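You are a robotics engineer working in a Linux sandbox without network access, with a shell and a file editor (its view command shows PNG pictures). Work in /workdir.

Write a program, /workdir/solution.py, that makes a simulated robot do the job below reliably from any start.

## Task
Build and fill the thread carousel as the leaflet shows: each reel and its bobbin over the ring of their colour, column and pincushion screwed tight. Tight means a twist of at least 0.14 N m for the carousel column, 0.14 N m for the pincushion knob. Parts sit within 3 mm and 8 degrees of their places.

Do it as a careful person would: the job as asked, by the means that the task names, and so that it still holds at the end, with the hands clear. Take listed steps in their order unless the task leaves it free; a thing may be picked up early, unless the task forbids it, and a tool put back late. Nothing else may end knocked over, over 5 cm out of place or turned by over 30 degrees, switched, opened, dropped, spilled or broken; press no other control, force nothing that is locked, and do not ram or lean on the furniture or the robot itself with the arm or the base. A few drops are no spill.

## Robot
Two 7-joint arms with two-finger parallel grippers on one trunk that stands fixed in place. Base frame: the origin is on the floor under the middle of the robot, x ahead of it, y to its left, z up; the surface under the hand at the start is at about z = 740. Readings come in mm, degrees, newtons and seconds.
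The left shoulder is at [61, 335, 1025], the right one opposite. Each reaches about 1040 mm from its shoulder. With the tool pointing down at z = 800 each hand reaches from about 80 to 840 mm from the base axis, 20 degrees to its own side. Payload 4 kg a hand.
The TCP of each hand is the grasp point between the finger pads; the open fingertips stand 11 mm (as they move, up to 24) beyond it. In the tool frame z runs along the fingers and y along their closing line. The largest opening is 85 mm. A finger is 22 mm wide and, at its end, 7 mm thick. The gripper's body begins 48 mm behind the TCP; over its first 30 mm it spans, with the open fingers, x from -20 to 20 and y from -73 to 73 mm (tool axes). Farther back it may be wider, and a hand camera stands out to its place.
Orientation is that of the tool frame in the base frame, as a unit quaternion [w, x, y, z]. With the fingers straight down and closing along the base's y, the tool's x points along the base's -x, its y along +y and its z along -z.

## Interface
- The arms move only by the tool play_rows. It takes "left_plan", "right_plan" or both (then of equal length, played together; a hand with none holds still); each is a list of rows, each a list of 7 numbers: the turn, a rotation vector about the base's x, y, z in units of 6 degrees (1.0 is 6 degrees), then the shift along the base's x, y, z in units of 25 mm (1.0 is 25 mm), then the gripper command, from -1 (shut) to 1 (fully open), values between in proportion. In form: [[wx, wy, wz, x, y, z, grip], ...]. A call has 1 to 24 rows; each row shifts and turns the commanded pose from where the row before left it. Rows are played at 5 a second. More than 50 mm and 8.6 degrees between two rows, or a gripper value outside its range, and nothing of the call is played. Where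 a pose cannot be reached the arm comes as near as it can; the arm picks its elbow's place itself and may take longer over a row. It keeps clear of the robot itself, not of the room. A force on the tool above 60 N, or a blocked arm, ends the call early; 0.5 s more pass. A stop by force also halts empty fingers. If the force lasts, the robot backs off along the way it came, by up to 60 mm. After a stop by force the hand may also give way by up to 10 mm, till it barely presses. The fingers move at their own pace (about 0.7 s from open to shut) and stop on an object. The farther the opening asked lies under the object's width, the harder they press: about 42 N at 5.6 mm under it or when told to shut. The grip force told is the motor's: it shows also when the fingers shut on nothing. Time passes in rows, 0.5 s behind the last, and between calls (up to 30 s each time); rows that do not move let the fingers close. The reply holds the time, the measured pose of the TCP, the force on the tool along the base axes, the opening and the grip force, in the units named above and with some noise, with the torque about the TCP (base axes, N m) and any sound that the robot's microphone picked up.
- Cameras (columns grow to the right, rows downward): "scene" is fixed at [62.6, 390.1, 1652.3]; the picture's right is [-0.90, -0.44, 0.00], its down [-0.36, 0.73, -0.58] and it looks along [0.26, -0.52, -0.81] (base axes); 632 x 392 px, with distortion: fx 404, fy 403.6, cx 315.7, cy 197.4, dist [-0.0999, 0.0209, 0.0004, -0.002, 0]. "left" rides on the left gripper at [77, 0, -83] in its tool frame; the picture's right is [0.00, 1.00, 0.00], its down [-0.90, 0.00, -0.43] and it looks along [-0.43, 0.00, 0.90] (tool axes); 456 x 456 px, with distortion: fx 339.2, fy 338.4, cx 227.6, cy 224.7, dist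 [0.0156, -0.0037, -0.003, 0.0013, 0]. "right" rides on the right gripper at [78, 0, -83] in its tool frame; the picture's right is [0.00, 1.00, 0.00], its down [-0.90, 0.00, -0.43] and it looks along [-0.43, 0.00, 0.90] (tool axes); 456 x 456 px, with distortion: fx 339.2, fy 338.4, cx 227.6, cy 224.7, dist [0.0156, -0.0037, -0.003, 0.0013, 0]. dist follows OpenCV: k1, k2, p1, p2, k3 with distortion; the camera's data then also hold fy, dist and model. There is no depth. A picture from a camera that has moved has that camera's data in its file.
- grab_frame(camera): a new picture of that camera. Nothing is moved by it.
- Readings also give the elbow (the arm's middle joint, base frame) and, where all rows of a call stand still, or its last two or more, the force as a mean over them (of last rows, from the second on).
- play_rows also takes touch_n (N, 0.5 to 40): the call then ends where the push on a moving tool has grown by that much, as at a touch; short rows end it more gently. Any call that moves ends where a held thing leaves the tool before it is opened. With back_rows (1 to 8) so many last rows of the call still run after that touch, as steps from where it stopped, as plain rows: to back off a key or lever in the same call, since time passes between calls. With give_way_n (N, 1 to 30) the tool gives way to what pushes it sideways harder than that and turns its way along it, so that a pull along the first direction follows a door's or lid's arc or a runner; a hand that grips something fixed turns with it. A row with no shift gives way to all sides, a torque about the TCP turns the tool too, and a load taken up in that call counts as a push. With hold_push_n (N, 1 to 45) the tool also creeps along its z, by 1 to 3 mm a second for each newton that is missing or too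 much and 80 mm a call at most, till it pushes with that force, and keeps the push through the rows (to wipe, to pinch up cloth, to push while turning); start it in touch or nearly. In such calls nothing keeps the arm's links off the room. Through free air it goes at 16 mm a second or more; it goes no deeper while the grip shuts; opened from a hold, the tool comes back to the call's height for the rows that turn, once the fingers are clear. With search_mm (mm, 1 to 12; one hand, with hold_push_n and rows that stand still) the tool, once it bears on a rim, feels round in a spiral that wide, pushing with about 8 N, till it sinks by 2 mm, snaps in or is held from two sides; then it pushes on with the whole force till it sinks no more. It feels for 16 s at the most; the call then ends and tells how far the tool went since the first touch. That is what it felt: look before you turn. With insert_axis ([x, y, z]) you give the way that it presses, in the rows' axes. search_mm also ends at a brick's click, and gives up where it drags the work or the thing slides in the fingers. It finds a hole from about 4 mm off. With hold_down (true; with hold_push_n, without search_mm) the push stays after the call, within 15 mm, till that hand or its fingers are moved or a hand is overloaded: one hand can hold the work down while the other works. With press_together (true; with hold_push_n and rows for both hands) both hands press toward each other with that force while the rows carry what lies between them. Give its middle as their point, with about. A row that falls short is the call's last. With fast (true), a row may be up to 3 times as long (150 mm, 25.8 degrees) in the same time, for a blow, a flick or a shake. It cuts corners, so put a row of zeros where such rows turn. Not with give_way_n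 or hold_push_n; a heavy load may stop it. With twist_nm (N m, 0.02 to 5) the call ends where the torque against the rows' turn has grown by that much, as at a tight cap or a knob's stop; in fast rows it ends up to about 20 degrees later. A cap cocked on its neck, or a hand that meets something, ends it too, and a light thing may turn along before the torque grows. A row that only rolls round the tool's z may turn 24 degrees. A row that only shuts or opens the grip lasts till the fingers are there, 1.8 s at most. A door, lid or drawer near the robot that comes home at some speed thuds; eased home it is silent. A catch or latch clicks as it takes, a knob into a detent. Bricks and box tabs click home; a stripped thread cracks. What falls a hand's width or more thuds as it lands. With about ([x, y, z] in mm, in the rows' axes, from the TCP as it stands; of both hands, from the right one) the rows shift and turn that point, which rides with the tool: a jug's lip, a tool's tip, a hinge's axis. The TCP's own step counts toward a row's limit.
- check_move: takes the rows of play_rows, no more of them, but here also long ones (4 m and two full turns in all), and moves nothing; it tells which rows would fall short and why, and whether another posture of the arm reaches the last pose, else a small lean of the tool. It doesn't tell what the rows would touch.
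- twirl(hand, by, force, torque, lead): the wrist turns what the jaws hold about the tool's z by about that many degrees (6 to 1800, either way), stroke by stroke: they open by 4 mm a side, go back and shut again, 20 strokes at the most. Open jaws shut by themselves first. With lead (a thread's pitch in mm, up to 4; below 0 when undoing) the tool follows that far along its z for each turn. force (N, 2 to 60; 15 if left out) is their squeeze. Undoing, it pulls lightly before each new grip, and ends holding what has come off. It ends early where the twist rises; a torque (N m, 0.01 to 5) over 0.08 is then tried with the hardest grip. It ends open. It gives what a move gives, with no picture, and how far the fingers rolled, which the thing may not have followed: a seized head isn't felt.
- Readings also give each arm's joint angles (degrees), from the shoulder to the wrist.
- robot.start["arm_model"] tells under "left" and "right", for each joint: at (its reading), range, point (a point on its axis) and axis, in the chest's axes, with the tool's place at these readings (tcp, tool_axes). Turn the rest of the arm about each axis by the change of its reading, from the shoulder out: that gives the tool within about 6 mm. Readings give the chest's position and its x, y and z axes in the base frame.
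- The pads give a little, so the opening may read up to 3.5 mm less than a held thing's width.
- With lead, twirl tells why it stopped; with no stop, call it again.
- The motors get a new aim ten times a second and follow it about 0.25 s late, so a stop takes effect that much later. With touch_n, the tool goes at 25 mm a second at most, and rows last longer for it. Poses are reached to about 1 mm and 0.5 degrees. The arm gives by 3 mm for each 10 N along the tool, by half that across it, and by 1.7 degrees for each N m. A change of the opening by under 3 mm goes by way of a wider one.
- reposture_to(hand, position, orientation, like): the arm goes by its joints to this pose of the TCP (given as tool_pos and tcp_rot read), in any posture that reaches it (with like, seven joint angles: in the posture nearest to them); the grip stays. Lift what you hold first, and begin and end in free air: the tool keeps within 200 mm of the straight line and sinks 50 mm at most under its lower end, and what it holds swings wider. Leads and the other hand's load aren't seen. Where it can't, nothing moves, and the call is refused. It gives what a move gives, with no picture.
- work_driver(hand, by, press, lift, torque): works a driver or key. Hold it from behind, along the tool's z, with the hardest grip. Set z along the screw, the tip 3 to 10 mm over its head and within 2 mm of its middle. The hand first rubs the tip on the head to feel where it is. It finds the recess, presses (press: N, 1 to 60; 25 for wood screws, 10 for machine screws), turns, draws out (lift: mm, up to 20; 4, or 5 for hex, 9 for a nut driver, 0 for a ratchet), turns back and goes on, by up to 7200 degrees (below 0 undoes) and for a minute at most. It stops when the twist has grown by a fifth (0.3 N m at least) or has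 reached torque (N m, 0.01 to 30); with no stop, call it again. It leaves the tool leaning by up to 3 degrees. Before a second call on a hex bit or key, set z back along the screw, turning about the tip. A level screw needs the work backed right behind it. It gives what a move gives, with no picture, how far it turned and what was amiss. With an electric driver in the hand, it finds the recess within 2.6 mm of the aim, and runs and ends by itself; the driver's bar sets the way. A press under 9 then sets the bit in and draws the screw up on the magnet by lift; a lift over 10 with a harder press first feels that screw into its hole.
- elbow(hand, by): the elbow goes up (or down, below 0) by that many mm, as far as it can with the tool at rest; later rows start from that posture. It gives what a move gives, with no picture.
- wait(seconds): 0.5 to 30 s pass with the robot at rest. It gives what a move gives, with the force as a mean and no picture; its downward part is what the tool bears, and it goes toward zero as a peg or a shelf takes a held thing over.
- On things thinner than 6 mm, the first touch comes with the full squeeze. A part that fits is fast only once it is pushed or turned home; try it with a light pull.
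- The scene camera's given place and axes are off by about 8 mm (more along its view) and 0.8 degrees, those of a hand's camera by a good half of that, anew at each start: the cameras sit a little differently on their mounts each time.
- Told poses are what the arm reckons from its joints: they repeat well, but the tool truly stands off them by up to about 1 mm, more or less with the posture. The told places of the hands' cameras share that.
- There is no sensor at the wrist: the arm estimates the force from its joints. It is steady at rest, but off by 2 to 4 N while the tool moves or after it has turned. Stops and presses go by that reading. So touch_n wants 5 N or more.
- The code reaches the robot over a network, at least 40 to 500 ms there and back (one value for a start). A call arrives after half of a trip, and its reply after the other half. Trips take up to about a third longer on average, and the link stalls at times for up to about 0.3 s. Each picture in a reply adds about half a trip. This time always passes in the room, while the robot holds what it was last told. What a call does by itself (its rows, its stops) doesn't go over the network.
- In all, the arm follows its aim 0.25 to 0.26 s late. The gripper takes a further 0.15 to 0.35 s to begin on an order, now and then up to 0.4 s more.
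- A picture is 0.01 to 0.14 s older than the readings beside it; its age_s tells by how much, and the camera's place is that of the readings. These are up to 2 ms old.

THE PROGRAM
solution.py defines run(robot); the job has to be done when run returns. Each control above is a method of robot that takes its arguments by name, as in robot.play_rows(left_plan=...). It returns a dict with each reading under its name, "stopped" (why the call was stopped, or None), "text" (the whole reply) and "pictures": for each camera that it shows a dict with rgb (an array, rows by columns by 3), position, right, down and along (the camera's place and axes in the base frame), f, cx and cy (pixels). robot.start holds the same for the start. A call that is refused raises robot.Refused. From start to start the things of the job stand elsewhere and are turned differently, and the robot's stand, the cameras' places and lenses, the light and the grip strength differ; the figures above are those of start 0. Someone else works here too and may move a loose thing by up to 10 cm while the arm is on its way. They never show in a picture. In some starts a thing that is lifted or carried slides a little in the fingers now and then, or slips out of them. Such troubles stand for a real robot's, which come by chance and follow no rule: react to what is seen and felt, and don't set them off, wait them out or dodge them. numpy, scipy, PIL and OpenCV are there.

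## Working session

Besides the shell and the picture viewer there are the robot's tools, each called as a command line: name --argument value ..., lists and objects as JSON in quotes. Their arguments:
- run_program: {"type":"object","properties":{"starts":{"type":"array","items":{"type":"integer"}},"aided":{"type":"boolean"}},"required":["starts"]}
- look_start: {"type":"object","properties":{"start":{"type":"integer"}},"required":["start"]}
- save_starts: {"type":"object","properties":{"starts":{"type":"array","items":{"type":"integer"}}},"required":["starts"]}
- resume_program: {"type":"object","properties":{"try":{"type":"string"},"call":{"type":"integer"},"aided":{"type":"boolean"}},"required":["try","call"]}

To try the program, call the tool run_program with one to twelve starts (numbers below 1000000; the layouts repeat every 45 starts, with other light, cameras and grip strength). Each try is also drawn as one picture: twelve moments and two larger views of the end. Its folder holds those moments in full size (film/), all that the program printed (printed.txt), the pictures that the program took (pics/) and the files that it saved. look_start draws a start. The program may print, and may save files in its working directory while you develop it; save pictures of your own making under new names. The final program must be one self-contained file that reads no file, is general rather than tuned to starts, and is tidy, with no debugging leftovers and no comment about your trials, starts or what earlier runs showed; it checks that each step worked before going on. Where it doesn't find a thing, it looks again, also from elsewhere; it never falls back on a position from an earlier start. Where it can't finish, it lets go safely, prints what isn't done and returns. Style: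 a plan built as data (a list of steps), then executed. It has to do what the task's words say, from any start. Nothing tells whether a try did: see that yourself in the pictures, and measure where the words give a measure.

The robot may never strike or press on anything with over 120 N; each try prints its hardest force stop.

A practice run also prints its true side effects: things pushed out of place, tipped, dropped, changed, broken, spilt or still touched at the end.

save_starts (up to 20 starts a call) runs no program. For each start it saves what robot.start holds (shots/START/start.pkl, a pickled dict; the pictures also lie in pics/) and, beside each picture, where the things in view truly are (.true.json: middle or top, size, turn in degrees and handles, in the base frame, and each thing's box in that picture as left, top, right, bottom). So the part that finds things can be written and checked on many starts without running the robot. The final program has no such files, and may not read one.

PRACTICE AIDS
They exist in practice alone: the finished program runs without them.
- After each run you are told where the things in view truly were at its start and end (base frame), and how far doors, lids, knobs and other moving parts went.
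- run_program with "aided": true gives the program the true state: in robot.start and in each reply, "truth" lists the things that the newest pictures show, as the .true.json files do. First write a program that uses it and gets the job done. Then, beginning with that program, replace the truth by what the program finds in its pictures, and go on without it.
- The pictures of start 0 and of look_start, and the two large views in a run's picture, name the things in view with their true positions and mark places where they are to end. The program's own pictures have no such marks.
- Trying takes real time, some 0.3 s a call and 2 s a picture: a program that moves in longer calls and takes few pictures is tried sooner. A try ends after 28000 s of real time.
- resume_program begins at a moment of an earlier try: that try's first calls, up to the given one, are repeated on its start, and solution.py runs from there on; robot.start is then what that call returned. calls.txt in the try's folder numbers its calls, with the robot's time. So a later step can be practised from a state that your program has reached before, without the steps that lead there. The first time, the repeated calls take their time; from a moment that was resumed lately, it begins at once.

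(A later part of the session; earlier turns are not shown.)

```bash
cd /workdir && cat src/b_vision.py
```

```text
# ---------------------------------------------------------------- pictures

CAMERA_PLACE = np.array([77.2, 0, -83.2])
CAMERA_AXES = np.array([[0, 1, 0], [-0.9028, 0, -0.43], [-0.43, 0, 0.9028]]).T
DEPTHS = np.r_[1:6:1.0, 6:30:2.5, 30:110:6]
Outline = namedtuple("Outline", "points pixels normals share")


def sample(image, pixels):
    flat = pixels.reshape(-1, 2).astype(np.float32)
    rows = np.zeros((len(flat) // 512 + 1, 512, 2), np.float32)
    rows.reshape(-1, 2)[:len(flat)] = flat
    values = cv2.remap(image, rows, None, cv2.INTER_LINEAR)
    return values.reshape(-1, *image.shape[2:])[:len(flat)].reshape(*pixels.shape[:-1], *image.shape[2:])


class View:
    """A hand camera's picture, with what is needed to compare shapes with it."""

    def __init__(self, picture, tcp, gap):
        self.rgb = picture["rgb"].astype(np.float32)
        self.focal = np.array([picture["f"], picture["fy"]])
        self.centre = np.array([picture["cx"], picture["cy"]])
        self.lens = np.asarray(picture["dist"], float)
        u, _, v = np.linalg.svd(np.stack([picture["right"], picture["down"], picture["along"]], 1))
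        self.tool_R, self.tool_t = u @ v @ CAMERA_AXES.T, np.asarray(tcp, float)
        self.mount(np.zeros(6))
        self.boxes = gripper_boxes(gap) + [[-1.2], [1.2]]
        dx, dy = (cv2.Scharr(self.rgb, -1, a, 1 - a) / 32 for a in (1, 0))
        xx, yy, xy = (dx * dx).sum(2), (dy * dy).sum(2), (dx * dy).sum(2)
        floor = 12 + 0.003 * cv2.blur(self.rgb.max(2), (9, 9)) ** 2
        self.grain = cv2.GaussianBlur(np.dstack([xx - yy, 2 * xy]) / (xx + yy + floor)[..., None], (0, 0), 0.8)
        self.paints, self.load = {}, None

    def mount(self, error):
        """Put the camera where it is on its mount: `error` is a shift and a turn in its own axes."""
        axes = self.tool_R @ CAMERA_AXES
        self.R, self.eye = axes @ turn(error[3:]), self.tool_t + self.tool_R @ CAMERA_PLACE + axes @ error[:3]

    def read_colours(self, white):
        glare = ramp(self.rgb[..., 1], 220, 245)
        rgb = (self.rgb / (white + glare[..., None] * (1 - white))).astype(np.float32)
        hue, sat, _ = cv2.split(cv2.cvtColor(cv2.GaussianBlur(rgb, (0, 0), 0.6), cv2.COLOR_RGB2HSV))
        least = rgb.min(2).clip(0, 255).astype(np.uint8)
        strokes = (np.ones((1, 51)), np.ones((51, 1)), np.eye(37), np.eye(37)[::-1])
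        streaks = np.max([cv2.morphologyEx(least, cv2.MORPH_OPEN, k.astype(np.uint8)) for k in strokes], 0)

        def hued(low, high, fade, full):
            off = abs(wrap(hue - (low + high) / 2)) - (high - low) / 2
            return ramp(off, fade, 0) * ramp(sat / (1 - 0.55 * glare), 0.12, full)

        pale = ramp(sat, 0.32, 0.2)
        paints = dict(red=hued(-12, 6, 8, 0.42), yellow=hued(42, 55 + 10 * glare, 7, 0.48),
                      green=hued(100, 155, 18, 0.25), blue=hued(215, 240, 14, 0.3), teal=hued(172, 202, 14, 0.22),
                      wood=hued(27, 39 + 15 * glare, 8, 0.27) * ramp(sat, 0.75, 0.6),
                      brown=hued(8, 24, 10, 0.25) * ramp(sat, 0.75, 0.6),
                      white=pale * ramp(least / (cv2.medianBlur(least, 91) + 6.0), 1.05, 1.35),
                      speck=pale * ramp(least / (streaks + 6.0), 1.03, 1.4))
        paints["bare"] = np.maximum(ramp(sat, 0.27, 0.15), paints["teal"])
        self.paints = {name: image.astype(np.float32) for name, image in paints.items()}

    def project(self, points):
        q = (points - self.eye) @ self.R
        depth = np.maximum(q[..., 2], 1)
        x, y = np.clip(q[..., 0] / depth, -1.5, 1.5), np.clip(q[..., 1] / depth, -1.5, 1.5)
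        k1, k2, p1, p2, k3 = self.lens
        r2 = x * x + y * y
        bulge = 1 + r2 * (k1 + r2 * (k2 + r2 * k3))
        return np.stack([x * bulge + 2 * p1 * x * y + p2 * (r2 + 2 * x * x),
                         y * bulge + p1 * (r2 + 2 * y * y) + 2 * p2 * x * y], -1) * self.focal + self.centre

    def across(self, points, along):
        """Pixels of points on an edge, and the edge's normals in the picture."""
        pixels = self.project(points)
        return pixels, unit(self.project(points + 0.01 * along) - pixels)[:, ::-1] * [-1, 1]

    def scale(self, point):
        return self.focal[0] / max((point - self.eye) @ self.R[:, 2], 30)

    def shows(self, points, others=()):
        """Which points are in the frame, and hidden neither by the fingers nor by other things."""
        pixels = self.project(points)
        u, v = pixels.T
        shown = (u > 3) & (v > 3) & (u < self.rgb.shape[1] - 4) & (v < self.rgb.shape[0] - 4)
        rays = points - self.eye
        low = np.flatnonzero(shown & (v > self.centre[1] - 10))
        if len(low):
            slopes = 1 / (rays[low] @ self.tool_R + 1e-9).T[:, None]
            a, b = (self.boxes - (self.eye - self.tool_t) @ self.tool_R).transpose(1, 2, 0)[..., None] * slopes
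            enter, leave = np.minimum(a, b).max(0), np.maximum(a, b).min(0)
            shown[low] = ~((enter < leave) & (enter < 1) & (leave > 0)).any(0)
        others = [*others, self.load] if self.load else others
        return shown & self.sees_past(points, others) if others else shown

    def sees_past(self, points, others):
        rays = points - self.eye
        shown = np.ones(len(points), bool)
        length, rays = norm(rays), unit(rays)
        for other in others:
            passing = rays @ (other.middle - self.eye)
            chord = other.size ** 2 - norm(other.middle - self.eye) ** 2 + passing ** 2
            near = np.flatnonzero(shown & (chord > 0) & (passing - other.size < length - 1))
            if len(near):
                reach = passing[near, None] + np.sqrt(chord[near, None]) * np.linspace(-1, 1, int(other.size / 2) + 8)
                reach = np.minimum(reach, length[near, None] - 1.5)
                shown[near] = other.distance(self.eye + rays[near, None] * reach[..., None]).min(1) > -0.3
        return shown

    def steps(self, pixels, normals, reach):
        """The colour gradient along each normal, and the offsets at which it is taken."""
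        offsets = np.arange(-reach - 1.5, reach + 1.51, 0.25)
        lines = pixels[:, None] + offsets[:, None] * normals[:, None]
        side = (normals[:, ::-1] * [0.8, -0.8])[:, None]
        profile = sample(self.rgb, np.stack([lines - side, lines, lines + side])).mean(0)
        return norm(profile[:, 6:] - profile[:, :-6]) / 1.5, offsets[3:-3]


def nearest_edge(gradient, offsets, reach):
    """For each row of gradients, the offset and the height of its best peak."""
    inner = gradient[:, 1:-1]
    peaks = inner * (inner >= gradient[:, 2:]) * (inner >= gradient[:, :-2]) * (abs(offsets[1:-1]) <= reach)
    best = (peaks * np.exp(-0.5 * (offsets[1:-1] / reach) ** 2)).argmax(1)
    height = peaks[np.arange(len(best)), best]
    weight = np.maximum(gradient - 0.7 * height[:, None], 0) * (abs(offsets - offsets[best + 1, None]) < 1.2)
    return weight @ offsets / (weight.sum(1) + 1e-9), height


def solve(misfit, x, stiffness, softness, rounds=3):
    """Robust Gauss-Newton: shrink the weighted misfits, while `stiffness` holds x toward zero."""
    for _ in range(rounds):
        r, weight = misfit(x)
        slope = np.stack([misfit(x + d)[0] - r for d in np.eye(len(x)) * 0.01], 1) / 0.01
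        weighted = slope.T * weight / (1 + (r / softness) ** 2)
        x = x - np.linalg.solve(weighted @ slope + stiffness, weighted @ r + stiffness @ x)
    return x


def agreement(grain, pixels, normals):
    """How well the edges at these pixels run square to the normals, summed."""
    wanted = np.c_[normals[:, 0] ** 2 - normals[:, 1] ** 2, 2 * normals[:, 0] * normals[:, 1]]
    return (sample(grain, pixels) * wanted).sum((-1, -2))


def calibrate(views):
    """A camera's error on its mount, from the edges of the open finger pads, and its white."""
    lines = [((11, 49.25, -1), (11, 49.25, -24.5), 14), ((11, 44.16, 6), (11, 44.16, -24.5), 16),
             ((-11, 42.65, 5), (-11, 42.65, -20.5), 14), ((6, 42.65, 11), (-6, 42.65, 11), 8),
             ((11, 44.7, 7.65), (11, 48.2, 7.65), 4), ((11, 44.9, -26.5), (11, 48.5, -26.5), 5),
             ((10, 44.16, -26.5), (6.5, 44.16, -26.5), 3)]
    points = np.vstack([np.linspace(a, b, n) * [1, side, 1] for side in (1, -1) for a, b, n in lines])
    along = np.vstack([np.tile(np.subtract(b, a), (n, 1)) * [1, side, 1] for side in (1, -1) for a, b, n in lines])
    first = views[0]

    def pads(error):
        first.mount(error)
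        return first.across(points @ first.tool_R.T + first.tool_t, along @ first.tool_R.T)

    grain = cv2.GaussianBlur(np.mean([view.grain for view in views], 0), (0, 0), 0.6)
    shifts = grid(np.arange(-51, 52, 1.5), np.arange(-51, 52, 1.5))[:, None]
    trials = []
    for x, z in grid([-7, 0, 7], np.arange(-15, 16, 1.5)):
        pixels, normals = pads(np.array([x, 0, z, 0, 0, 0]))
        scores = agreement(grain, pixels[::2] + shifts, normals[::2])
        trials.append((scores.max(), pixels + shifts[scores.argmax()]))
    goal = max(trials, key=lambda trial: trial[0])[1]
    error = solve(lambda x: ((pads(x)[0] - goal).ravel(), 1), np.zeros(6), np.diag([0, 0, 0, 900, 900, 900]), 50)
    for reach, held in ((4, 9), (3, 9), (2, 1), (2, 0.3)):
        pixels, normals = pads(error)
        steps = [view.steps(pixels, normals, reach) for view in views]
        gradient = np.mean([g / np.maximum(g.max(1, keepdims=True), 12) for g, _ in steps], 0)
        offset, height = nearest_edge(gradient, steps[0][1], reach)
        goal = pixels + offset[:, None] * normals
        error = solve(lambda x: (((pads(x)[0] - goal) * normals).sum(1), height ** 2), error,
                      np.diag([0, 0, 0, held, held, held]), 0.2 * reach)
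    colours = np.vstack([view.rgb[:230:4, ::4].reshape(-1, 3) for view in views])
    colours = colours[(colours.max(1) > 35) & (colours.max(1) < 245)]
    white = np.mean([view.rgb[390:430, np.r_[:30, -30:0]].mean((0, 1)) for view in views], 0)
    for limit in (0.2, 0.12, 0.08):
        balanced = colours / white
        greys = colours[np.ptp(balanced, axis=1) < limit * balanced.max(1)]
        white = np.median(greys / greys.mean(1, keepdims=True), 0)
    return error, white


# ---------------------------------------------------------------- matching shapes with pictures

def unhidden(thing, points, view, others):
    """Which of a thing's own points (in its frame) the view can see."""
    rays = unit((view.eye - thing.t) @ thing.R - points)
    depths = DEPTHS[DEPTHS < 2 * thing.size]
    solid = thing.shape.bodies if thing.kind == "small tier" else thing.shape.bodies[:1]
    free = np.all([body.distance(points[:, None] + rays[:, None] * depths[:, None]).min(1) > -0.3
                   for body in solid], 0)
    shown = free.copy()
    shown[free] = view.shows(points[free] @ thing.R.T + thing.t, others)
    return shown, shown.sum() / max(free.sum(), 1)


def outline(thing, view, others, plain=False):
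    eye = (view.eye - thing.t) @ thing.R
    spacing = max(2.5 / view.scale(thing.middle), thing.size / 18)
    edges = [body.edges(eye, spacing) for body in thing.shape.bodies[:1 if plain else None]]
    points, along = (np.vstack(column) for column in zip(*edges))
    shown, share = unhidden(thing, points, view, others)
    pixels, normals = view.across(points[shown] @ thing.R.T + thing.t, along[shown] @ thing.R.T)
    return Outline(points[shown], pixels, normals, share)


def evidence(thing, view, others, moves, plain):
    """How well the view bears the thing out, after each of these moves; and how much of it shows."""
    line = outline(thing, view, others, plain)
    if len(line.points) < 8:
        return np.zeros(len(moves)), 0
    shifts = (view.project(thing.middle + moves) - view.project(thing.middle))[:, None]
    edges = agreement(view.grain, line.pixels + shifts, line.normals) / len(line.points)
    points, normals, paints = (np.concatenate(column) for column in
                               zip(*(body.skin for body in thing.shape.bodies[:1 if plain else None])))
    weight = (normals * unit((view.eye - thing.t) @ thing.R - points)).sum(1)
    facing = np.flatnonzero(weight > 0)
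    facing = facing[unhidden(thing, points[facing], view, others)[0]]
    pixels, paints, weight = view.project(points[facing] @ thing.R.T + thing.t), paints[facing], weight[facing]
    inside, total = 0, 1e-6
    for paint in set(paints) - {None, "steel"}:
        these = paints == paint
        image = view.paints[thing.colour if paint in ("own", "face") else paint]
        found = sample(image, pixels[these] + shifts) @ weight[these] / weight[these].sum()
        worth = np.sqrt(weight[these].sum())
        inside, total = inside + worth * (np.minimum(3 * found, 1) if paint == "face" else found), total + worth
    hull = cv2.convexHull(line.pixels.astype(np.float32))[:, 0]
    rim = hull + unit(hull - hull.mean(0)) * 4
    spill = sample(view.paints[thing.colour or thing.shape.paint], rim + shifts).mean(1)
    return edges + 0.5 * inside / total - 0.3 * spill * line.share ** 4, line.share


def best_move(thing, views, others, moves, plain=False):
    """The thing after the move that suits the views best, with its score."""
    scores, shares = zip(*(evidence(thing, view, others, moves, plain) for view in views))
    total = np.dot(shares, scores) / (sum(shares) + 0.15)
    return thing.at(thing.R, thing.t + moves[total.argmax()], total.max())


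def score(thing, views, others):
    return best_move(thing, views, others, np.zeros((1, 3))).score


def best_of(things):
    return max(things, key=lambda thing: thing.score)


def level_moves(span, step):
    ticks = np.arange(-(span // step), span // step + 1) * step
    return grid(ticks, ticks, [0])


def refine(thing, views, others, slack, prior=None, axes=np.eye(3), reaches=(3, 2, 1.5)):
    """Fit the pose to the edges. `slack` tells how far it may shift along and turn about `axes`."""
    prior = prior or thing
    stiffness = np.diag(1 / np.square(slack, dtype=float))
    x = np.r_[(thing.middle - prior.middle) @ axes, turn_of(thing.R @ prior.R.T) @ axes]

    def posed(x):
        return prior.about_middle(turn(axes @ x[3:]) @ prior.R, prior.middle + axes @ x[:3])

    for reach in reaches:
        found = []
        for view in views:
            line = outline(posed(x), view, others)
            if len(line.points) >= 8:
                offset, height = nearest_edge(*view.steps(line.pixels, line.normals, reach), reach)
                weight = height ** 2 / (height ** 2 + 36) * min(1, 60 / len(height)) * 2
                found.append((view, line, line.pixels + offset[:, None] * line.normals, weight))

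        def misfit(x):
            trial = posed(x)
            return (np.concatenate([((view.project(line.points @ trial.R.T + trial.t) - goal) * line.normals).sum(1)
                                    for view, line, goal, _ in found]), np.concatenate([f[3] for f in found]))

        if found:
            x = solve(misfit, x, stiffness, 0.4 * reach, 2)
    return best_move(posed(x), views, others, np.zeros((1, 3)))


def best_spin(thing, views, others):
    """Turn a thing about its axis till its rings, dots or studs match."""
    period = thing.shape.period
    if not period:
        return thing
    step = min(12, 300 / thing.shape.radius)
    moves = level_moves(1, 1)
    return best_of(best_move(thing.at(thing.R @ turn(a * UP), thing.t), views, others, moves)
                   for a in wrap(np.arange(0, period, step), period))


def best_views(views, point, others, count):
    """The views that show most of the space round a point, the nearest first."""
    probes = point + grid([-14, 0, 14], [-14, 0, 14], [8])
    worth = [view.shows(probes, others).mean() * view.scale(point) for view in views]
    return [views[i] for i in np.argsort(worth)[::-1][:count] if worth[i] > 0]


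def track(thing, views, others, span, slack):
    """The pose of a thing that is known but for a small shift on the level."""
    pixel = 1 / max(view.scale(thing.middle) for view in views)
    return refine(best_move(thing, views, others, level_moves(span, max(pixel, span / 12))), views, others, slack)


def best_lean(thing, hole, views, others):
    """The pose of a thing that stands loosely in a hole."""
    def best(leans):
        return best_of(best_move(thing.at(turn(lean), hole), views, others, np.zeros((1, 3))) for lean in leans)

    rough = best(lean for lean in level_moves(3.6, 0.6) if norm(lean) < 3.7)
    return best(turn_of(rough.R) + level_moves(0.41, 0.2))


def rest_poses(thing, spot, floors, tilts):
    """The ways in which the thing may rest at a spot, on floors of these heights."""
    shape = thing.shape
    for tilt in tilts:
        lying = 85 < tilt < 100
        if tilt and not lying and tilt < 180 and len(floors) == 1:
            continue
        step = 360 if tilt in (0, 180) else 45 if tilt < 45 else min(30, 500 / shape.height)
        for direction in np.arange(0, 180 if lying and shape.reversible else 360, step):
            R = tilted(direction, tilt)
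            lowest = ((shape.bodies[0].skin[0] - shape.height / 2 * UP) @ R[2]).min()
            for floor in floors if lying or tilt in (0, 180) else floors[:1]:
                yield thing.about_middle(R, np.r_[spot[:2], floor - lowest])


def locate(thing, spot, views, others, floors, span, tilts=None, keep=3):
    """The resting pose near a spot that suits the views best."""
    pixel = 1 / max(view.scale(spot) for view in views)
    moves = level_moves(span, max(1.5 * pixel, span / 10))
    trials = [best_move(pose, views, others, moves, plain=True)
              for pose in rest_poses(thing, spot, floors, tilts or thing.shape.tilts)]
    trials.sort(key=lambda t: -t.score)
    chosen = trials[:keep] + [t for t in trials[keep:] if t.tilt < 1][:1]
    results = []
    for trial in chosen:
        if 85 < trial.tilt < 100 and thing.shape.height > 80:
            trial = best_move(trial, views, others, np.arange(-45, 45)[:, None] * trial.axis, plain=True)
        trial = best_move(trial, views, others, level_moves(2 * pixel, pixel), plain=True)
        flat = trial.tilt < 1 or trial.tilt > 179
        slack = (5, 5, 0.02, 0.05, 0.05, 10) if flat else (5, 5, 1.5, 8, 8, 10)
        results.append(refine(best_spin(trial, views, others), views, others, slack))
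        results[-1].score += 0.02 * flat
    return best_of(results)
```

```bash
cd /workdir && cat src/c_bench.py src/d_arm.py
```

```text
# ---------------------------------------------------------------- the table and what stands on it

CELL = 3.0
CELLS = grid(np.arange(170, 950, CELL), np.arange(-640, 640, CELL), [0]).reshape(260, -1, 3)
DECKS = {"mat": MAT, "rack": 16, "foot": 20, "large tier": 14, "small tier": 8}  # flat tops that things may lie on
SEEN, SURE = 0.5, 0.85  # the scores at which a match counts, and at which the search ends


def cell_of(points):
    index = np.clip((points[..., :2] - CELLS[0, 0, :2]) / CELL + 0.5, 0, np.subtract(CELLS.shape[:2], 1)).astype(int)
    return index[..., 0], index[..., 1]


class Bench:
    """What is known of the table: the mats, the things on it, the leaflet, and where others' things lie."""

    def __init__(self):
        self.mats, self.things = [], []
        self.leaflet = None
        self.foreign = np.zeros(CELLS.shape[:2], bool)
        self.mounds = np.zeros(CELLS.shape[:2])

    def of_kind(self, kind, colour=None):
        return [t for t in self.things if t.kind == kind and colour in (None, t.colour)]

    def besides(self, *things):
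        return [t for t in self.things if t not in things]

    def floors(self, spot, reach, without=None):
        """The heights that the ground may have within reach of a spot."""
        ring = np.r_[spot[:2], 0] + reach * toward(np.arange(0, 360, 30))
        heights = np.full(len(ring), TABLE)
        for deck in self.mats + self.besides(without):
            if deck.kind in DECKS and deck.tilt < 3:
                top = deck.t[2] + DECKS[deck.kind]
                heights = np.where(deck.distance(ring + (top - 4) * UP) < 0, np.maximum(heights, top), heights)
        return list(np.unique(heights.round(1)))

    def vacant(self, point):
        return (not self.foreign[cell_of(point)] and self.before_leaflet(point) > 8
                and all(t.distance(point) > 2 for t in self.things))

    def mark_foreign(self, area, margin, height):
        """Keep out of an area, and above a mound that rises from `margin` outside its rim."""
        inset = CELL * (cv2.distanceTransform(area, cv2.DIST_L2, 3) - cv2.distanceTransform(1 - area, cv2.DIST_L2, 3))
        self.foreign |= area > 0
        self.mounds = np.maximum(self.mounds, TABLE + np.minimum(1.5 * (inset + margin), height))

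    def before_leaflet(self, points):
        """The distance of points from the leaning leaflet; below 0 behind it."""
        foot, facing = self.leaflet
        q = points - foot
        beside = np.maximum(abs(q @ np.cross(UP, facing)) - 300, 0)
        front = q @ facing * np.cos(np.radians(25)) + q[..., 2] * np.sin(np.radians(25))
        return np.max([front, np.where(beside > 0, beside, front), q[..., 2] - 300], 0)


class Plan:
    """The views' colours laid out as seen from above, at one height."""

    def __init__(self, views, height, others=()):
        self.points = (CELLS + height * UP).reshape(-1, 3)
        self.layers = [(view, np.flatnonzero(view.shows(self.points, others))) for view in views]

    def hide(self, thing):
        self.layers = [(view, cells[view.sees_past(self.points[cells], [thing])]) for view, cells in self.layers]

    @property
    def cover(self):
        cells = np.concatenate([cells for _, cells in self.layers])
        return np.bincount(cells, minlength=len(self.points)).reshape(CELLS.shape[:2])

    def of(self, paint):
        total = np.zeros(len(self.points))
        for view, cells in self.layers:
            total[cells] += sample(view.paints[paint], view.project(self.points[cells]))
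        return (total.reshape(CELLS.shape[:2]) / np.maximum(self.cover, 1)).astype(np.float32)

    def spots(self, paint, radius, count):
        """The middles of the clearest patches of this colour and size, on bare ground."""
        def blur(image, size):
            return cv2.GaussianBlur(image, (0, 0), size / CELL)
        colour, seen = self.of(paint), (self.cover > 0).astype(np.float32)
        bare = blur(self.of("bare"), radius + 12) / (blur(seen, radius + 12) + 0.01)
        strength = (blur(colour, 0.55 * radius) - blur(colour, 1.4 * radius)) * ramp(bare, 0.15, 0.45)
        peak = (strength == cv2.dilate(strength, np.ones((7, 7)))) & (strength > 0.01)
        return CELLS[peak][np.argsort(-strength[peak])][:count]


def teal_patches(views):
    """The outlines, on the table, of the patches that may be mats; the largest first."""
    teal = cv2.morphologyEx((Plan(views, TABLE + MAT).of("teal") > 0.45).astype(np.uint8), cv2.MORPH_OPEN,
                            np.ones((4, 4)))
    contours = sorted(cv2.findContours(teal, cv2.RETR_EXTERNAL, cv2.CHAIN_APPROX_NONE)[0], key=cv2.contourArea)
    return [CELLS[c[:, 0, 1], c[:, 0, 0]] for c in contours[::-1] if cv2.contourArea(c) * CELL ** 2 > 3000]


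def find_block(kind, spot, height, views, others, span):
    trials = (best_move(Thing(kind, None, turn(yaw * UP), np.r_[spot[:2], height]), views, others,
                        level_moves(span, 3)) for yaw in np.arange(-14, 15, 2))
    return refine(best_of(trials), views, others, (5, 5, 0.3, 0.02, 0.02, 5), reaches=(5, 3, 2))


def find_leaflet(views, rack):
    """The leaflet's lower edge, behind the rack: a straight line with brighter paper beyond it."""
    best = (-np.inf, None, None)
    for yaw in np.arange(-12, 12.1, 1):
        facing = -toward(yaw)
        lines = grid(np.arange(60, 230, 2), np.arange(-190, 150, 10), [0]) @ turn(yaw * UP).T
        points = lines + np.r_[rack.t[:2], TABLE]
        steps, counts = np.zeros(len(points)), np.zeros(len(points))
        for view in views:
            shown = view.shows(points)
            paper, ground = (sample(view.rgb, view.project(points[shown] + d * facing)).min(1) + 5 for d in (-2, 4))
            steps[shown] += np.clip(np.log(paper / ground), -0.5, 0.5)
            counts[shown] += 1
        scores = (steps / np.maximum(counts, 1)).reshape(85, -1).mean(1)
        if scores.max() > best[0]:
            best = (scores.max(), np.r_[rack.t[:2], TABLE] - facing * (60 + 2 * scores.argmax()), facing)
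    return best[1:]


def find_cloth(plan):
    """The area that the yellow cloth covers."""
    yellow = cv2.morphologyEx((plan.of("yellow") > 0.3).astype(np.uint8), cv2.MORPH_CLOSE, np.ones((3, 3)))
    core = cv2.morphologyEx(yellow, cv2.MORPH_OPEN, cv2.getStructuringElement(cv2.MORPH_ELLIPSE, (9, 9)))
    count, labels, stats, _ = cv2.connectedComponentsWithStats(core)
    if count < 2:
        return core
    heap = (labels == 1 + stats[1:, cv2.CC_STAT_AREA].argmax()).astype(np.uint8)
    for _ in range(5):
        heap |= cv2.dilate(heap, np.ones((3, 3))) & yellow
    return heap | cv2.dilate(heap, np.ones((41, 21))) & (plan.cover == 0)


def find_next_table(plan, rack):
    """The area from where, beyond the rack, the ground turns to wood."""
    share = plan.of("wood").sum(0) / ((plan.cover > 0).sum(0) + 20)
    edge = CELLS[0, (share > 0.4) & (CELLS[0, :, 1] < rack.t[1]), 1].max(initial=-np.inf)
    return (CELLS[..., 1] <= edge).astype(np.uint8)


def find_loose(bench, thing, views, plan):
    """Matches for a loose thing, on the table and the mats, where no other thing is known to be."""
    shape, found = thing.shape, []
    paint = thing.colour or {"white": "speck"}.get(shape.paint, shape.paint)
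    spots = plan.spots(paint, max(shape.radius, 8), 60) + (TABLE + 10) * UP
    for spot in itertools.islice(filter(bench.vacant, spots), 8):
        near = best_views(views, spot, bench.things, 3)
        if near:
            match = locate(thing, spot, near, bench.things, bench.floors(spot, shape.radius + 8), 10 + thing.size / 4)
            if bench.vacant(match.middle):
                found.append(match)
        if found and found[-1].score > SURE:
            break
    return found


def find_fallen(bench, thing, views):
    """Matches for a thing below where it was last known to be, also on top of other things."""
    matches = (locate(thing, spot, views, bench.things, bench.floors(spot, 25), 22, keep=2)
               for spot in thing.middle + level_moves(40, 40))
    return [match for match in matches if bench.vacant(match.middle)]


def find_pegs(rack, views, others):
    """The pegs that stand in the rack."""
    pegs = [Thing("peg", None, np.eye(3), rack.t + rack.R[:, 1] * y) for y in (90, 30, -30, -90)]
    for peg in pegs:
        near = best_views(views, peg.point(70), others, 3)
        peg.take_pose(refine(best_move(peg, near, others, level_moves(5, 1)), near, others,
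                             (3, 3, 0.5, 0.5, 0.5, 1)))
    return pegs


LOOSE = [("foot", None), ("large tier", None), ("small tier", None), ("column", None),
         *(("reel", c) for c in COLOURS), ("knob", None), *(("bobbin", c) for c in COLOURS), ("washer", None),
         *[("thimble", None)] * 3]


def read_bench(views):
    """All that these views of the whole table show."""
    bench, patches = Bench(), teal_patches(views)[:2]
    if not patches:
        raise Mishap("the mats are not to be found")
    for patch in patches:
        spot = (patch.min(0) + patch.max(0)) / 2
        bench.mats.append(find_block("mat", spot, TABLE, views, (), 30))
    brown = Plan(views, TABLE + MAT + 16).of("brown")
    bar = cv2.blur(brown, (73, 9)) - cv2.blur(brown, (73, 27))
    bar *= np.min([mat.distance(CELLS + (TABLE + 4) * UP) for mat in bench.mats], 0) < 0
    rack = find_block("rack", CELLS.reshape(-1, 3)[bar.argmax()], TABLE + MAT, views, (), 15)
    bench.leaflet = find_leaflet(views, rack)
    bench.things = [rack]
    bench.things += find_pegs(rack, views, [rack])
    plan = Plan(views, TABLE + 16, bench.things)
    bench.mark_foreign(find_next_table(plan, rack), -40, 130)
    for kind, colour in LOOSE:
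        thing = Thing(kind, colour, np.eye(3), np.zeros(3))
        found = best_of([thing, *find_loose(bench, thing, views, plan)])
        if found.score > SEEN:
            bench.things.append(found)
            plan.hide(found)
        if kind == "knob":
            bench.mark_foreign(find_cloth(plan), 10, 100)
    return bench


# ---------------------------------------------------------------- the arms
# A pose is six numbers: the TCP's place, the tool's lean from straight down (a turn about the base's
# x and y), and the compass direction in which its camera stands out.

SHOULDERS = {"left": np.array([61.0, 335, 1025]), "right": np.array([61.0, -335, 1025])}
UPPER_ARM, FOREARM, HAND = 420.8, 314.4, 309.0
SHORTEST, LONGEST = 250.0, 724.0  # from the shoulder to the wrist
DOWN = np.diag([1.0, -1, -1])
RISE = np.array([0, 0, 1.0, 0, 0, 0])
WIDE = 85.0


def axes_of(poses):
    return turn(poses[..., 3:] * [1, 1, 0]) @ turn(poses[..., 3:] * UP) @ DOWN


def pose_of(R, t, hand):
    back = -R[..., 2]
    lean = unit(np.cross(UP, back)) * angle_between(back, UP)[..., None]
    heading = bearing(t + HAND * back - SHOULDERS[hand])
    compass = heading + wrap(bearing((turn(-lean) @ R)[..., 0]) - heading)
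    return np.concatenate([t, lean[..., :2], compass[..., None]], -1)


def strain(poses, hand):
    """A cost that grows as the joints come near their ends, with the elbow up; infinite beyond them."""
    _, y, z = np.moveaxis(axes_of(poses), -1, 0)
    wrist = poses[..., :3] - HAND * z - SHOULDERS[hand]
    span, out, hinge = norm(wrist), unit(wrist), unit(np.cross(UP, wrist))
    along = np.minimum((UPPER_ARM ** 2 - FOREARM ** 2 + span ** 2) / (2 * span), UPPER_ARM)[..., None]
    forearm = wrist - along * out - np.sqrt(UPPER_ARM ** 2 - along ** 2) * np.cross(out, hinge)
    knuckle, bend = unit(np.cross(forearm, z)), angle_between(forearm, z)
    swing = poses[..., 5] - bearing(wrist)
    roll = np.degrees(np.arctan2((np.cross(knuckle, y) * z).sum(-1), -(knuckle * y).sum(-1)))
    roll = np.maximum(abs(swing + wrap(roll - swing)), abs(swing))
    near = np.array([ramp(span, 685, LONGEST), ramp(span, 290, SHORTEST), ramp(bend, 98, 113), ramp(bend, 24, 10),
                     ramp(angle_between(hinge, knuckle), 70, 120), ramp(roll, 115, 160)])
    return np.where(near.max(0) < 1, 3 * (near ** 2).sum(0) + (roll / 160) ** 2, np.inf)


def within_reach(poses, hand):
    """The poses, shifted toward or away from the shoulder as far as the arm's length asks."""
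    wrist = poses[:, :3] - HAND * axes_of(poses)[..., 2] - SHOULDERS[hand]
    wanted = np.sqrt(np.maximum(np.clip(norm(wrist), SHORTEST, LONGEST) ** 2 - wrist[:, 2] ** 2, 1))
    return poses + np.pad(unit(wrist[:, :2]) * wanted[:, None] - wrist[:, :2], ((0, 0), (0, 4)))


def line(start, goal, step, swing=7.5):
    """Poses on a straight way, the start left out."""
    change = goal - start
    count = int(max(norm(change[:3]) / step, (norm(change[3:5]) + abs(change[5])) / swing)) + 1
    return np.linspace(start, goal, count + 1)[1:]


class Arm:
    """One arm with its gripper and camera.

    `load` is the thing that it holds, in tool axes, and `source` the grasp by which it takes it.
    """

    def __init__(self, robot, hand):
        self.robot, self.hand = robot, hand
        self.home = np.array([330, 1.5 * SHOULDERS[hand][1], 1040, 0, 0, 0])
        self.opening, self.load, self.source, self.camera = WIDE, None, None, None
        self.refused = []
        self.read(robot.start)

    def read(self, reply):
        self.R = Rotation.from_quat(np.roll(reply[f"{self.hand}_tcp_rot"], -1)).as_matrix()
        self.t = np.array(reply[f"{self.hand}_tool_pos"], float)
        self.pose = pose_of(self.R, self.t, self.hand)
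        self.gap, self.squeeze = reply[f"{self.hand}_finger_gap"], reply[f"{self.hand}_grasp_force"]
        return reply

    @property
    def carried(self):
        return self.load.placed_by(self.R, self.t)

    @property
    def holding(self):
        return self.gap > self.opening + 1 and self.squeeze > 4

    def pose_for(self, axis, underside):
        """The pose that brings the held thing's underside to a point, with its axis as given."""
        R = aligning(self.carried.axis, axis) @ self.R
        return pose_of(R, underside - R @ self.load.t, self.hand)

    def rows(self, way):
        poses = np.vstack([self.pose, way])
        R = axes_of(poses)
        grip = np.full(len(way), np.clip(2 * self.opening / WIDE - 1, -1, 1))
        return np.c_[turn_of(R[1:] @ R[:-1].transpose(0, 2, 1)) / 6, np.diff(poses[:, :3], axis=0) / 25, grip].tolist()

    def can_follow(self, way):
        some = np.unique(np.linspace(len(way) - 1, 0, 16).astype(int))
        return "fall short" not in self.robot.check_move(**{f"{self.hand}_plan": self.rows(way[some])})["text"]

    def play(self, way, **options):
        """Follow the poses; tell why the arm stopped, if it did."""
        for first in range(0, len(way), 24):
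            reply = self.read(self.robot.play_rows(**{f"{self.hand}_plan": self.rows(way[first:first + 24])},
                                                   **options))
            if self.load and not self.holding:
                raise Mishap(f"the {self.load} slipped out of the fingers")
            if reply["stopped"]:
                return reply["stopped"]
        return None

    def follow(self, way):
        stopped = self.play(way)
        if stopped or norm(self.t - way[-1, :3]) > 6 or norm(self.pose[3:] - way[-1, 3:]) > 4:
            self.refused.append(way[-1])
            raise Mishap(f"the {self.hand} hand did not get where it should")

    def feel_toward(self, goal, force):
        """Go gently toward a pose; tell whether something was touched on the way."""
        return bool(self.play(line(self.pose, goal, 5), touch_n=force))

    def set_fingers(self, opening):
        self.opening = float(np.clip(opening, 0, WIDE))
        self.read(self.robot.play_rows(**{f"{self.hand}_plan": self.rows(self.pose[None])}))

    def open_wide(self):
        if self.opening < WIDE:
            self.set_fingers(WIDE)

    def go_home(self):
        """Take the plain posture, elbow up, clear of the work."""
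        self.read(self.robot.reposture_to(hand=self.hand, position=self.home[:3].tolist(), orientation=[0, 1, 0, 0],
                                          like=[0, 25, -20, 85, 10, 72, -20]))

    def look(self):
        view = View(self.robot.grab_frame(camera=self.hand)["pictures"][self.hand], self.t, self.gap)
        return self.develop(view) if self.camera else view

    def develop(self, view):
        error, white = self.camera
        view.mount(error)
        view.read_colours(white)
        return view

    def check_load(self, view):
        """See how the thing sits in the fingers: as it was taken, or slid and swung between the pads."""
        R, t = view.tool_R, view.tool_t
        held, pads = self.load.placed_by(R, t), t + 12 * R[:, 2]
        firm = refine(held, [view], (), (1.2, 0.5, 0.4, 0.4, 1.2, 3), axes=R)
        moves = grid(np.arange(-9, 10), [0], np.arange(-6, 15)) @ R.T
        swung = (held.seen_from(np.eye(3), pads).placed_by(turn(a * R[:, 1]), pads) for a in range(-24, 25, 4))
        slid = refine(best_of(best_move(trial, [view], (), moves) for trial in swung), [view], (),
                      (3, 0.5, 3, 0.4, 5, 3), axes=R)
        found = slid if slid.score > firm.score + 0.08 else firm
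        if found.score > SEEN:
            self.load = found.seen_from(R, t)
```

```bash
cd /workdir && cat src/e_planner.py
```

```text
# ---------------------------------------------------------------- ways to hold things and to get about

PLAY = 8.0  # by how much the fingers open beyond a thing's width
SPINS = np.arange(0, 360, 15.0)
LEANS = (0, 7, 14, 22, 30, 40, 50, 58, 66, 74, 90, 115, 125, 180)
BODY = np.array([[(30, -13, -114), (98, 13, -90)], [(62, -13, -90), (98, 13, -83)],
                 [(-56, -25, -118), (-31, 25, -82)], [(35, -45, -165), (80, 45, -135)]])
Hold = namedtuple("Hold", "cost lean R t")  # the tool's pose in the frame of the thing that it holds
Grasp = namedtuple("Grasp", "cost pose thing")
Transfer = namedtuple("Transfer", "cost arm pick place")


@functools.lru_cache(None)
def hand_points(gap):
    """Points on the hand and the wrist, in tool axes, and the room that each wants to spare."""
    sets = []
    for (low, high), spare in zip([*gripper_boxes(gap), *BODY], [0, 0, 1, 1, 3] * 2 + [3] + [4] * len(BODY)):
        points = grid(*(np.linspace(a, b, int((b - a) / (5 + 2.5 * spare)) + 2) for a, b in zip(low, high)))
        sets.append((points[((points == low) | (points == high)).any(1)], spare))
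    angle, back = grid(np.arange(0, 360, 30), np.arange(100, 370, 18)).T
    sets.append((np.where(back < 250, 38, 46)[:, None] * toward(angle) - back[:, None] * UP, 6))
    return np.vstack([p for p, _ in sets]), np.concatenate([np.full(len(p), spare) for p, spare in sets])


class Space:
    """The room among the things on the bench. Those in `under` may be grazed, like the table."""

    def __init__(self, bench, things, under=()):
        self.bench, self.under = bench, [*bench.mats, *under]
        self.things = [t for t in things if t not in under]
        self.middles = np.array([t.middle for t in self.things])
        self.reaches = np.array([t.size + 25 for t in self.things])

    def above_ground(self, points):
        return min(points[:, 2].min() - TABLE, *(t.distance(points).min() for t in self.under))

    def room(self, points, spare):
        over_mounds = (points[:, 2] - self.bench.mounds[cell_of(points)]) / 1.8
        least = (np.minimum(self.bench.before_leaflet(points) - 5, over_mounds) - spare).min()
        near = cdist(self.middles, points) < self.reaches[:, None]
        for i in np.flatnonzero(near.any(1)):
            least = min(least, (self.things[i].distance(points[near[i]]) - spare[near[i]]).min())
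        return least

    def clear(self, poses, cloud, margin):
        placed = (cloud[0] @ R.T + pose[:3] for R, pose in zip(axes_of(poses), poses))
        return all(self.room(points, cloud[1]) > margin and self.above_ground(points) > margin for points in placed)

    def crowding(self, pose, thing):
        """A cost for how close the hand comes to other things as it sinks onto this one."""
        width = thing.shape.grip[0]
        points, spare = hand_points(width + PLAY)
        points = (points + (fingertips(width) - fingertips(width + PLAY)) * UP) @ axes_of(pose).T + pose[:3]
        if self.above_ground(points) < 0.5 or thing.distance(points).min() < 0.5:
            return np.inf
        room = min(self.room(points + rise * UP, spare) for rise in (0, 22, 45))
        return np.inf if room < -3 else max(8 - room, 0) ** 2 / 12 + 4 * max(1.5 - room, 0)


def space_round(bench, thing, without):
    others = bench.besides(without)
    skin = thing.shape.bodies[0].skin[0] @ thing.R.T + thing.t
    beneath = skin[skin[:, 2] < skin[:, 2].min() + 1.5] - 3 * UP
    return Space(bench, others, [t for t in others if t.distance(beneath).min() < -0.7])


@functools.lru_cache(None)
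def holds(kind):
    """The ways for the pads to lie along a thing's axis, the surest first."""
    shape = SHAPES[kind]
    width, low, high = shape.grip
    tip, stretch, found = fingertips(width), np.linspace(low, high, 60)[:, None] * UP, []
    heights = np.linspace(low + 3.7, high - 0.7, int(np.clip((high - low) / 3, 1, 7)))
    for lean in sorted({sign * lean for lean in LEANS for sign in (1, -1)} - {-180}):
        R = turn([0, lean, 0]) @ DOWN
        insets = (2.7,) if abs(wrap(lean, 180)) < 35 else (2.7, 7, 12)
        for height, inset, aside in itertools.product(heights, insets, (0, -4, 4, -7.5, 7.5)):
            t = height * UP - R @ (aside, 0, tip - inset)
            x, _, z = ((stretch - t) @ R).T
            touched = (abs(x) < 10) & (z < tip) & (z > tip - 32)
            share = touched.mean() * (high - low) / min(high - low, 24)
            if share > 0.2 and shape.bodies[0].distance(hand_points(width + 6)[0] @ R.T + t).min() > 0.5:
                cost = 6 * max(1 - share, 0) ** 2 + (x[touched].mean() / 7) ** 2 + min(abs(lean) / 18, 3) ** 2
                found.append(Hold(cost + 0.01 * (high - height), abs(lean), R, t))
    return sorted(found, key=lambda hold: hold.cost)


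def shunned(arm, poses):
    """A cost for poses like those that the arm could not take."""
    return sum(15 * ((norm(poses[:, :2] - pose[:2]) < 40) & (norm(poses[:, 3:] - pose[3:]) < 20))
               for pose in arm.refused)


def best_grasp(arm, choices, hold, spins, rise, bound):
    """The cheapest pose with this hold on one of the choices, each a thing with the space round it."""
    best = Grasp(bound, None, None)
    for thing, space in choices:
        frames = thing.R @ turn(spins[:, None] * UP)
        R, t = frames @ hold.R, thing.t + frames @ hold.t
        tips = t + R[..., 2] * fingertips(thing.shape.grip[0])
        low = tips[:, 2] - abs(R[:, 2, :2]) @ (11, thing.shape.grip[0] / 2 + 10)
        possible = (R[:, 2, 2] < -0.26) & (low > TABLE)
        if not possible.any():
            continue
        poses = pose_of(R[possible], t[possible], arm.hand)
        costs = np.maximum(strain(poses, arm.hand), strain(poses + rise * RISE, arm.hand)) + shunned(arm, poses)
        costs += (norm(poses[:, 3:5]) / 40) ** 2 + np.minimum(norm(poses[:, 3:] - arm.pose[3:]), 60) / 150
        for cost, pose in sorted(zip(costs, poses), key=lambda option: option[0]):
            if cost >= best.cost:
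                break
            best = min(best, Grasp(cost + space.crowding(pose, thing), pose, thing), key=lambda g: g.cost)
    return best


def best_transfer(bench, arms, thing, goals, rise, max_lean, keep_spin=False, in_place_of=None):
    """The cheapest way to take a thing and bring it to one of the goals. `arms` maps each arm to a cost."""
    ends = [thing, thing.about_middle(thing.R @ DOWN, thing.middle)] if thing.shape.reversible else [thing]
    sources = [(end, space_round(bench, end, in_place_of or thing)) for end in ends]
    targets = [(goal, space_round(bench, goal, in_place_of or thing)) for goal in goals]
    level = bearing(np.cross(UP, thing.axis) @ thing.R if thing.tilt > 4 else thing.R[0])
    steps = int(thing.shape.period // 15) if keep_spin else 1
    best = Transfer(60, None, None, None)
    for hold, arm, first in itertools.product(holds(thing.kind), arms, range(steps)):
        left = best.cost - hold.cost - arms[arm]
        if left > 0 and hold.lean <= max_lean:
            spins = SPINS[first::steps] + level
            picks = [best_grasp(arm, [source], hold, sign * spins, 50, left) for source, sign in zip(sources, (1, -1))]
            pick = min(picks, key=lambda grasp: grasp.cost)
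            if pick.thing:
                place = best_grasp(arm, targets, hold, spins if keep_spin else SPINS, rise, left - pick.cost)
                if place.thing:
                    best = Transfer(hold.cost + arms[arm] + pick.cost + place.cost, arm, pick, place)
    return best if best.arm else None


def free_spots(bench, thing):
    """Places on flat ground, on and between the mats, with the most room round them."""
    corners = np.vstack([mat.t + grid([-110, 110], [-90, 90], [0]) @ mat.R.T for mat in bench.mats])
    spots = grid(*(np.arange(a, b, 20) for a, b in zip(corners.min(0)[:2], corners.max(0)[:2])), [TABLE + 15])
    spots = spots[[len(bench.floors(spot, thing.size + 20)) == 1 for spot in spots]]
    room = np.min([t.distance(spots) for t in bench.besides(thing)] + [TABLE - bench.mounds[cell_of(spots)]], 0)
    worth = np.where(room > thing.size + 25, np.minimum(room, 130) - 0.15 * norm(spots - (430, 0, TABLE)), -np.inf)
    chosen = []
    while len(chosen) < 7 and worth.max() > -np.inf:
        chosen.append(spots[worth.argmax()])
        worth[norm(spots - chosen[-1]) < 80] = -np.inf
    return [np.r_[spot[:2], bench.floors(spot, 1)[0]] for spot in chosen]


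def viewpoint(space, arm, point, compass, distance):
    """A pose that aims the camera at a point, from about that side and that distance."""
    way = bearing(point - SHOULDERS[arm.hand])
    lean, heading, extra = grid([0, 12, 25, 38, -12, -25], SPINS + compass, [0, 35, 70]).T
    R = turn(-lean[:, None] * toward(way + 90)) @ turn(heading[:, None] * UP) @ DOWN
    eyes = point - (R @ CAMERA_AXES[:, 2]) * (distance + extra)[:, None]
    poses = pose_of(R, eyes - R @ CAMERA_PLACE, arm.hand)
    costs = strain(poses, arm.hand) + shunned(arm, poses) + abs(wrap(heading - compass)) / 25 + abs(lean) / 15
    costs += extra / 30 + 10 * (angle_between(eyes - point, UP) > 45)
    for i in np.argsort(costs)[:np.isfinite(costs).sum()]:
        if space.clear(poses[i:i + 1], hand_points(WIDE), 15):
            return poses[i]
    raise Mishap(f"the {arm.hand} camera cannot be brought over {point[:2].round()}")


def route(space, arm, goal):
    """The lowest way to a pose that has room to spare: straight there, or else up, across and down."""
    points, spare = hand_points(round(arm.opening))
    if arm.load:
        skin = np.vstack([body.skin[0] for body in arm.load.shape.bodies]) @ arm.load.R.T + arm.load.t
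        points, spare = np.vstack([points, skin]), np.r_[spare, np.zeros(len(skin))]
    start, step = arm.pose, 30 if arm.load else 42
    heights = np.arange(max(start[2], goal[2]), 1100, 15)
    for over, onto in [(start, goal)] + [(np.r_[start[:2], z, start[3:]], np.r_[goal[:2], z, goal[3:]])
                                         for z in heights]:
        if space.clear(within_reach(np.vstack([over, line(over, onto, 15)]), arm.hand), (points, spare), 14):
            legs = [line(a, b, step) for a, b in ((start, over), (over, onto), (onto, goal)) if norm(a - b) > 0.01]
            return np.vstack([within_reach(np.vstack([start, *legs]), arm.hand)[1:-1], goal])
    arm.refused.append(goal)
    raise Mishap(f"there is no clear way for the {arm.hand} hand")
```

resume_program --try "015_start0" --call 399 --aided true

```text
start 0: the program ran to its end; ended at 1277 s after 401 calls; force stops 0; side effects: none; picture: runs/016_start0/film.png
truly, at the start (base frame, mm): carousel foot middle [404.0, -57.0, 774.0], turned -179.0 degrees; nylon bearing washer middle [245.0, -86.0, 742.0], turned 61.0 degrees; large carousel tier middle [291.0, 152.0, 764.0], turned 22.0 degrees; small carousel tier middle [523.0, 255.0, 765.0], turned 169.0 degrees; wooden reel peg middle [509.0, -233.0, 791.0], turned -90.0 degrees; cotton reel middle [327.0, -501.0, 767.0], turned -86.0 degrees; steel bobbin middle [477.0, -320.0, 755.0], turned 92.0 degrees; wooden reel peg middle [509.0, -293.0, 791.0], turned -90.0 degrees; cotton reel middle [294.0, -226.0, 776.0], turned 126.0 degrees; steel bobbin middle [474.0, -373.0, 755.0], turned -62.0 degrees; wooden reel peg middle [509.0, -353.0, 791.0], turned -90.0 degrees; cotton reel middle [228.0, -459.0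, 767.0], turned 48.0 degrees; steel bobbin middle [571.0, 3.0, 746.0], turned -107.0 degrees; wooden reel peg middle [509.0, -413.0, 791.0], turned -90.0 degrees; cotton reel middle [443.0, -172.0, 767.0], turned 51.0 degrees; steel bobbin middle [470.0, -241.0, 755.0], turned -88.0 degrees
truly, at the end (base frame, mm): carousel foot middle [404.0, -57.0, 774.0], turned -179.0 degrees; large carousel tier middle [404.0, -57.0, 780.0], turned 23.0 degrees; small carousel tier middle [404.0, -56.0, 886.0], turned 144.0 degrees; wooden reel peg middle [461.0, -32.0, 810.0], turned -71.0 degrees; cotton reel middle [348.0, -81.0, 806.0], turned 35.0 degrees; steel bobbin middle [349.0, -81.0, 839.0], turned 92.0 degrees; cotton reel middle [429.0, -114.0, 806.0], turned 126.0 degrees; steel bobbin middle [430.0, -115.0, 839.0], turned -77.0 degrees; wooden reel peg middle [348.0, -81.0, 810.0], turned -88.0 degrees; cotton reel middle [462.0, -32.0, 806.0], turned 79.0 degrees; steel bobbin middle [461.0, -31.0, 839.0], turned -107.0 degrees; wooden reel peg middle [429.0, -114.0, 810.0], turned -75.0 degrees; cotton reel middle [380.0, 0.0, 806.0], turned 37.0 degrees; steel bobbin middle [381.0, 0.0, 839.0], turned -88.0 degrees; china thimble middle [297.0, -103.0, 752.0], turned 139.0 degrees; china thimble middle [548.0, -58.0, 752.0], turned -74.0 degrees
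small tier: the fingers missed the small tier
small tier: the small tier is not where it was
knob: the column is not where it was
knob: the column is not where it was
knob: the column is not where it was
knob: the column is not where it was
knob: the column is not where it was
knob: the column is not where it was
knob: the column is not where it was
knob: the column is not where it was
knob: the column is not where it was
knob: the column is not where it was
Stopped: the knob could not be fitted.
Not done: knob, first thimble, second thimble, third thimble
```

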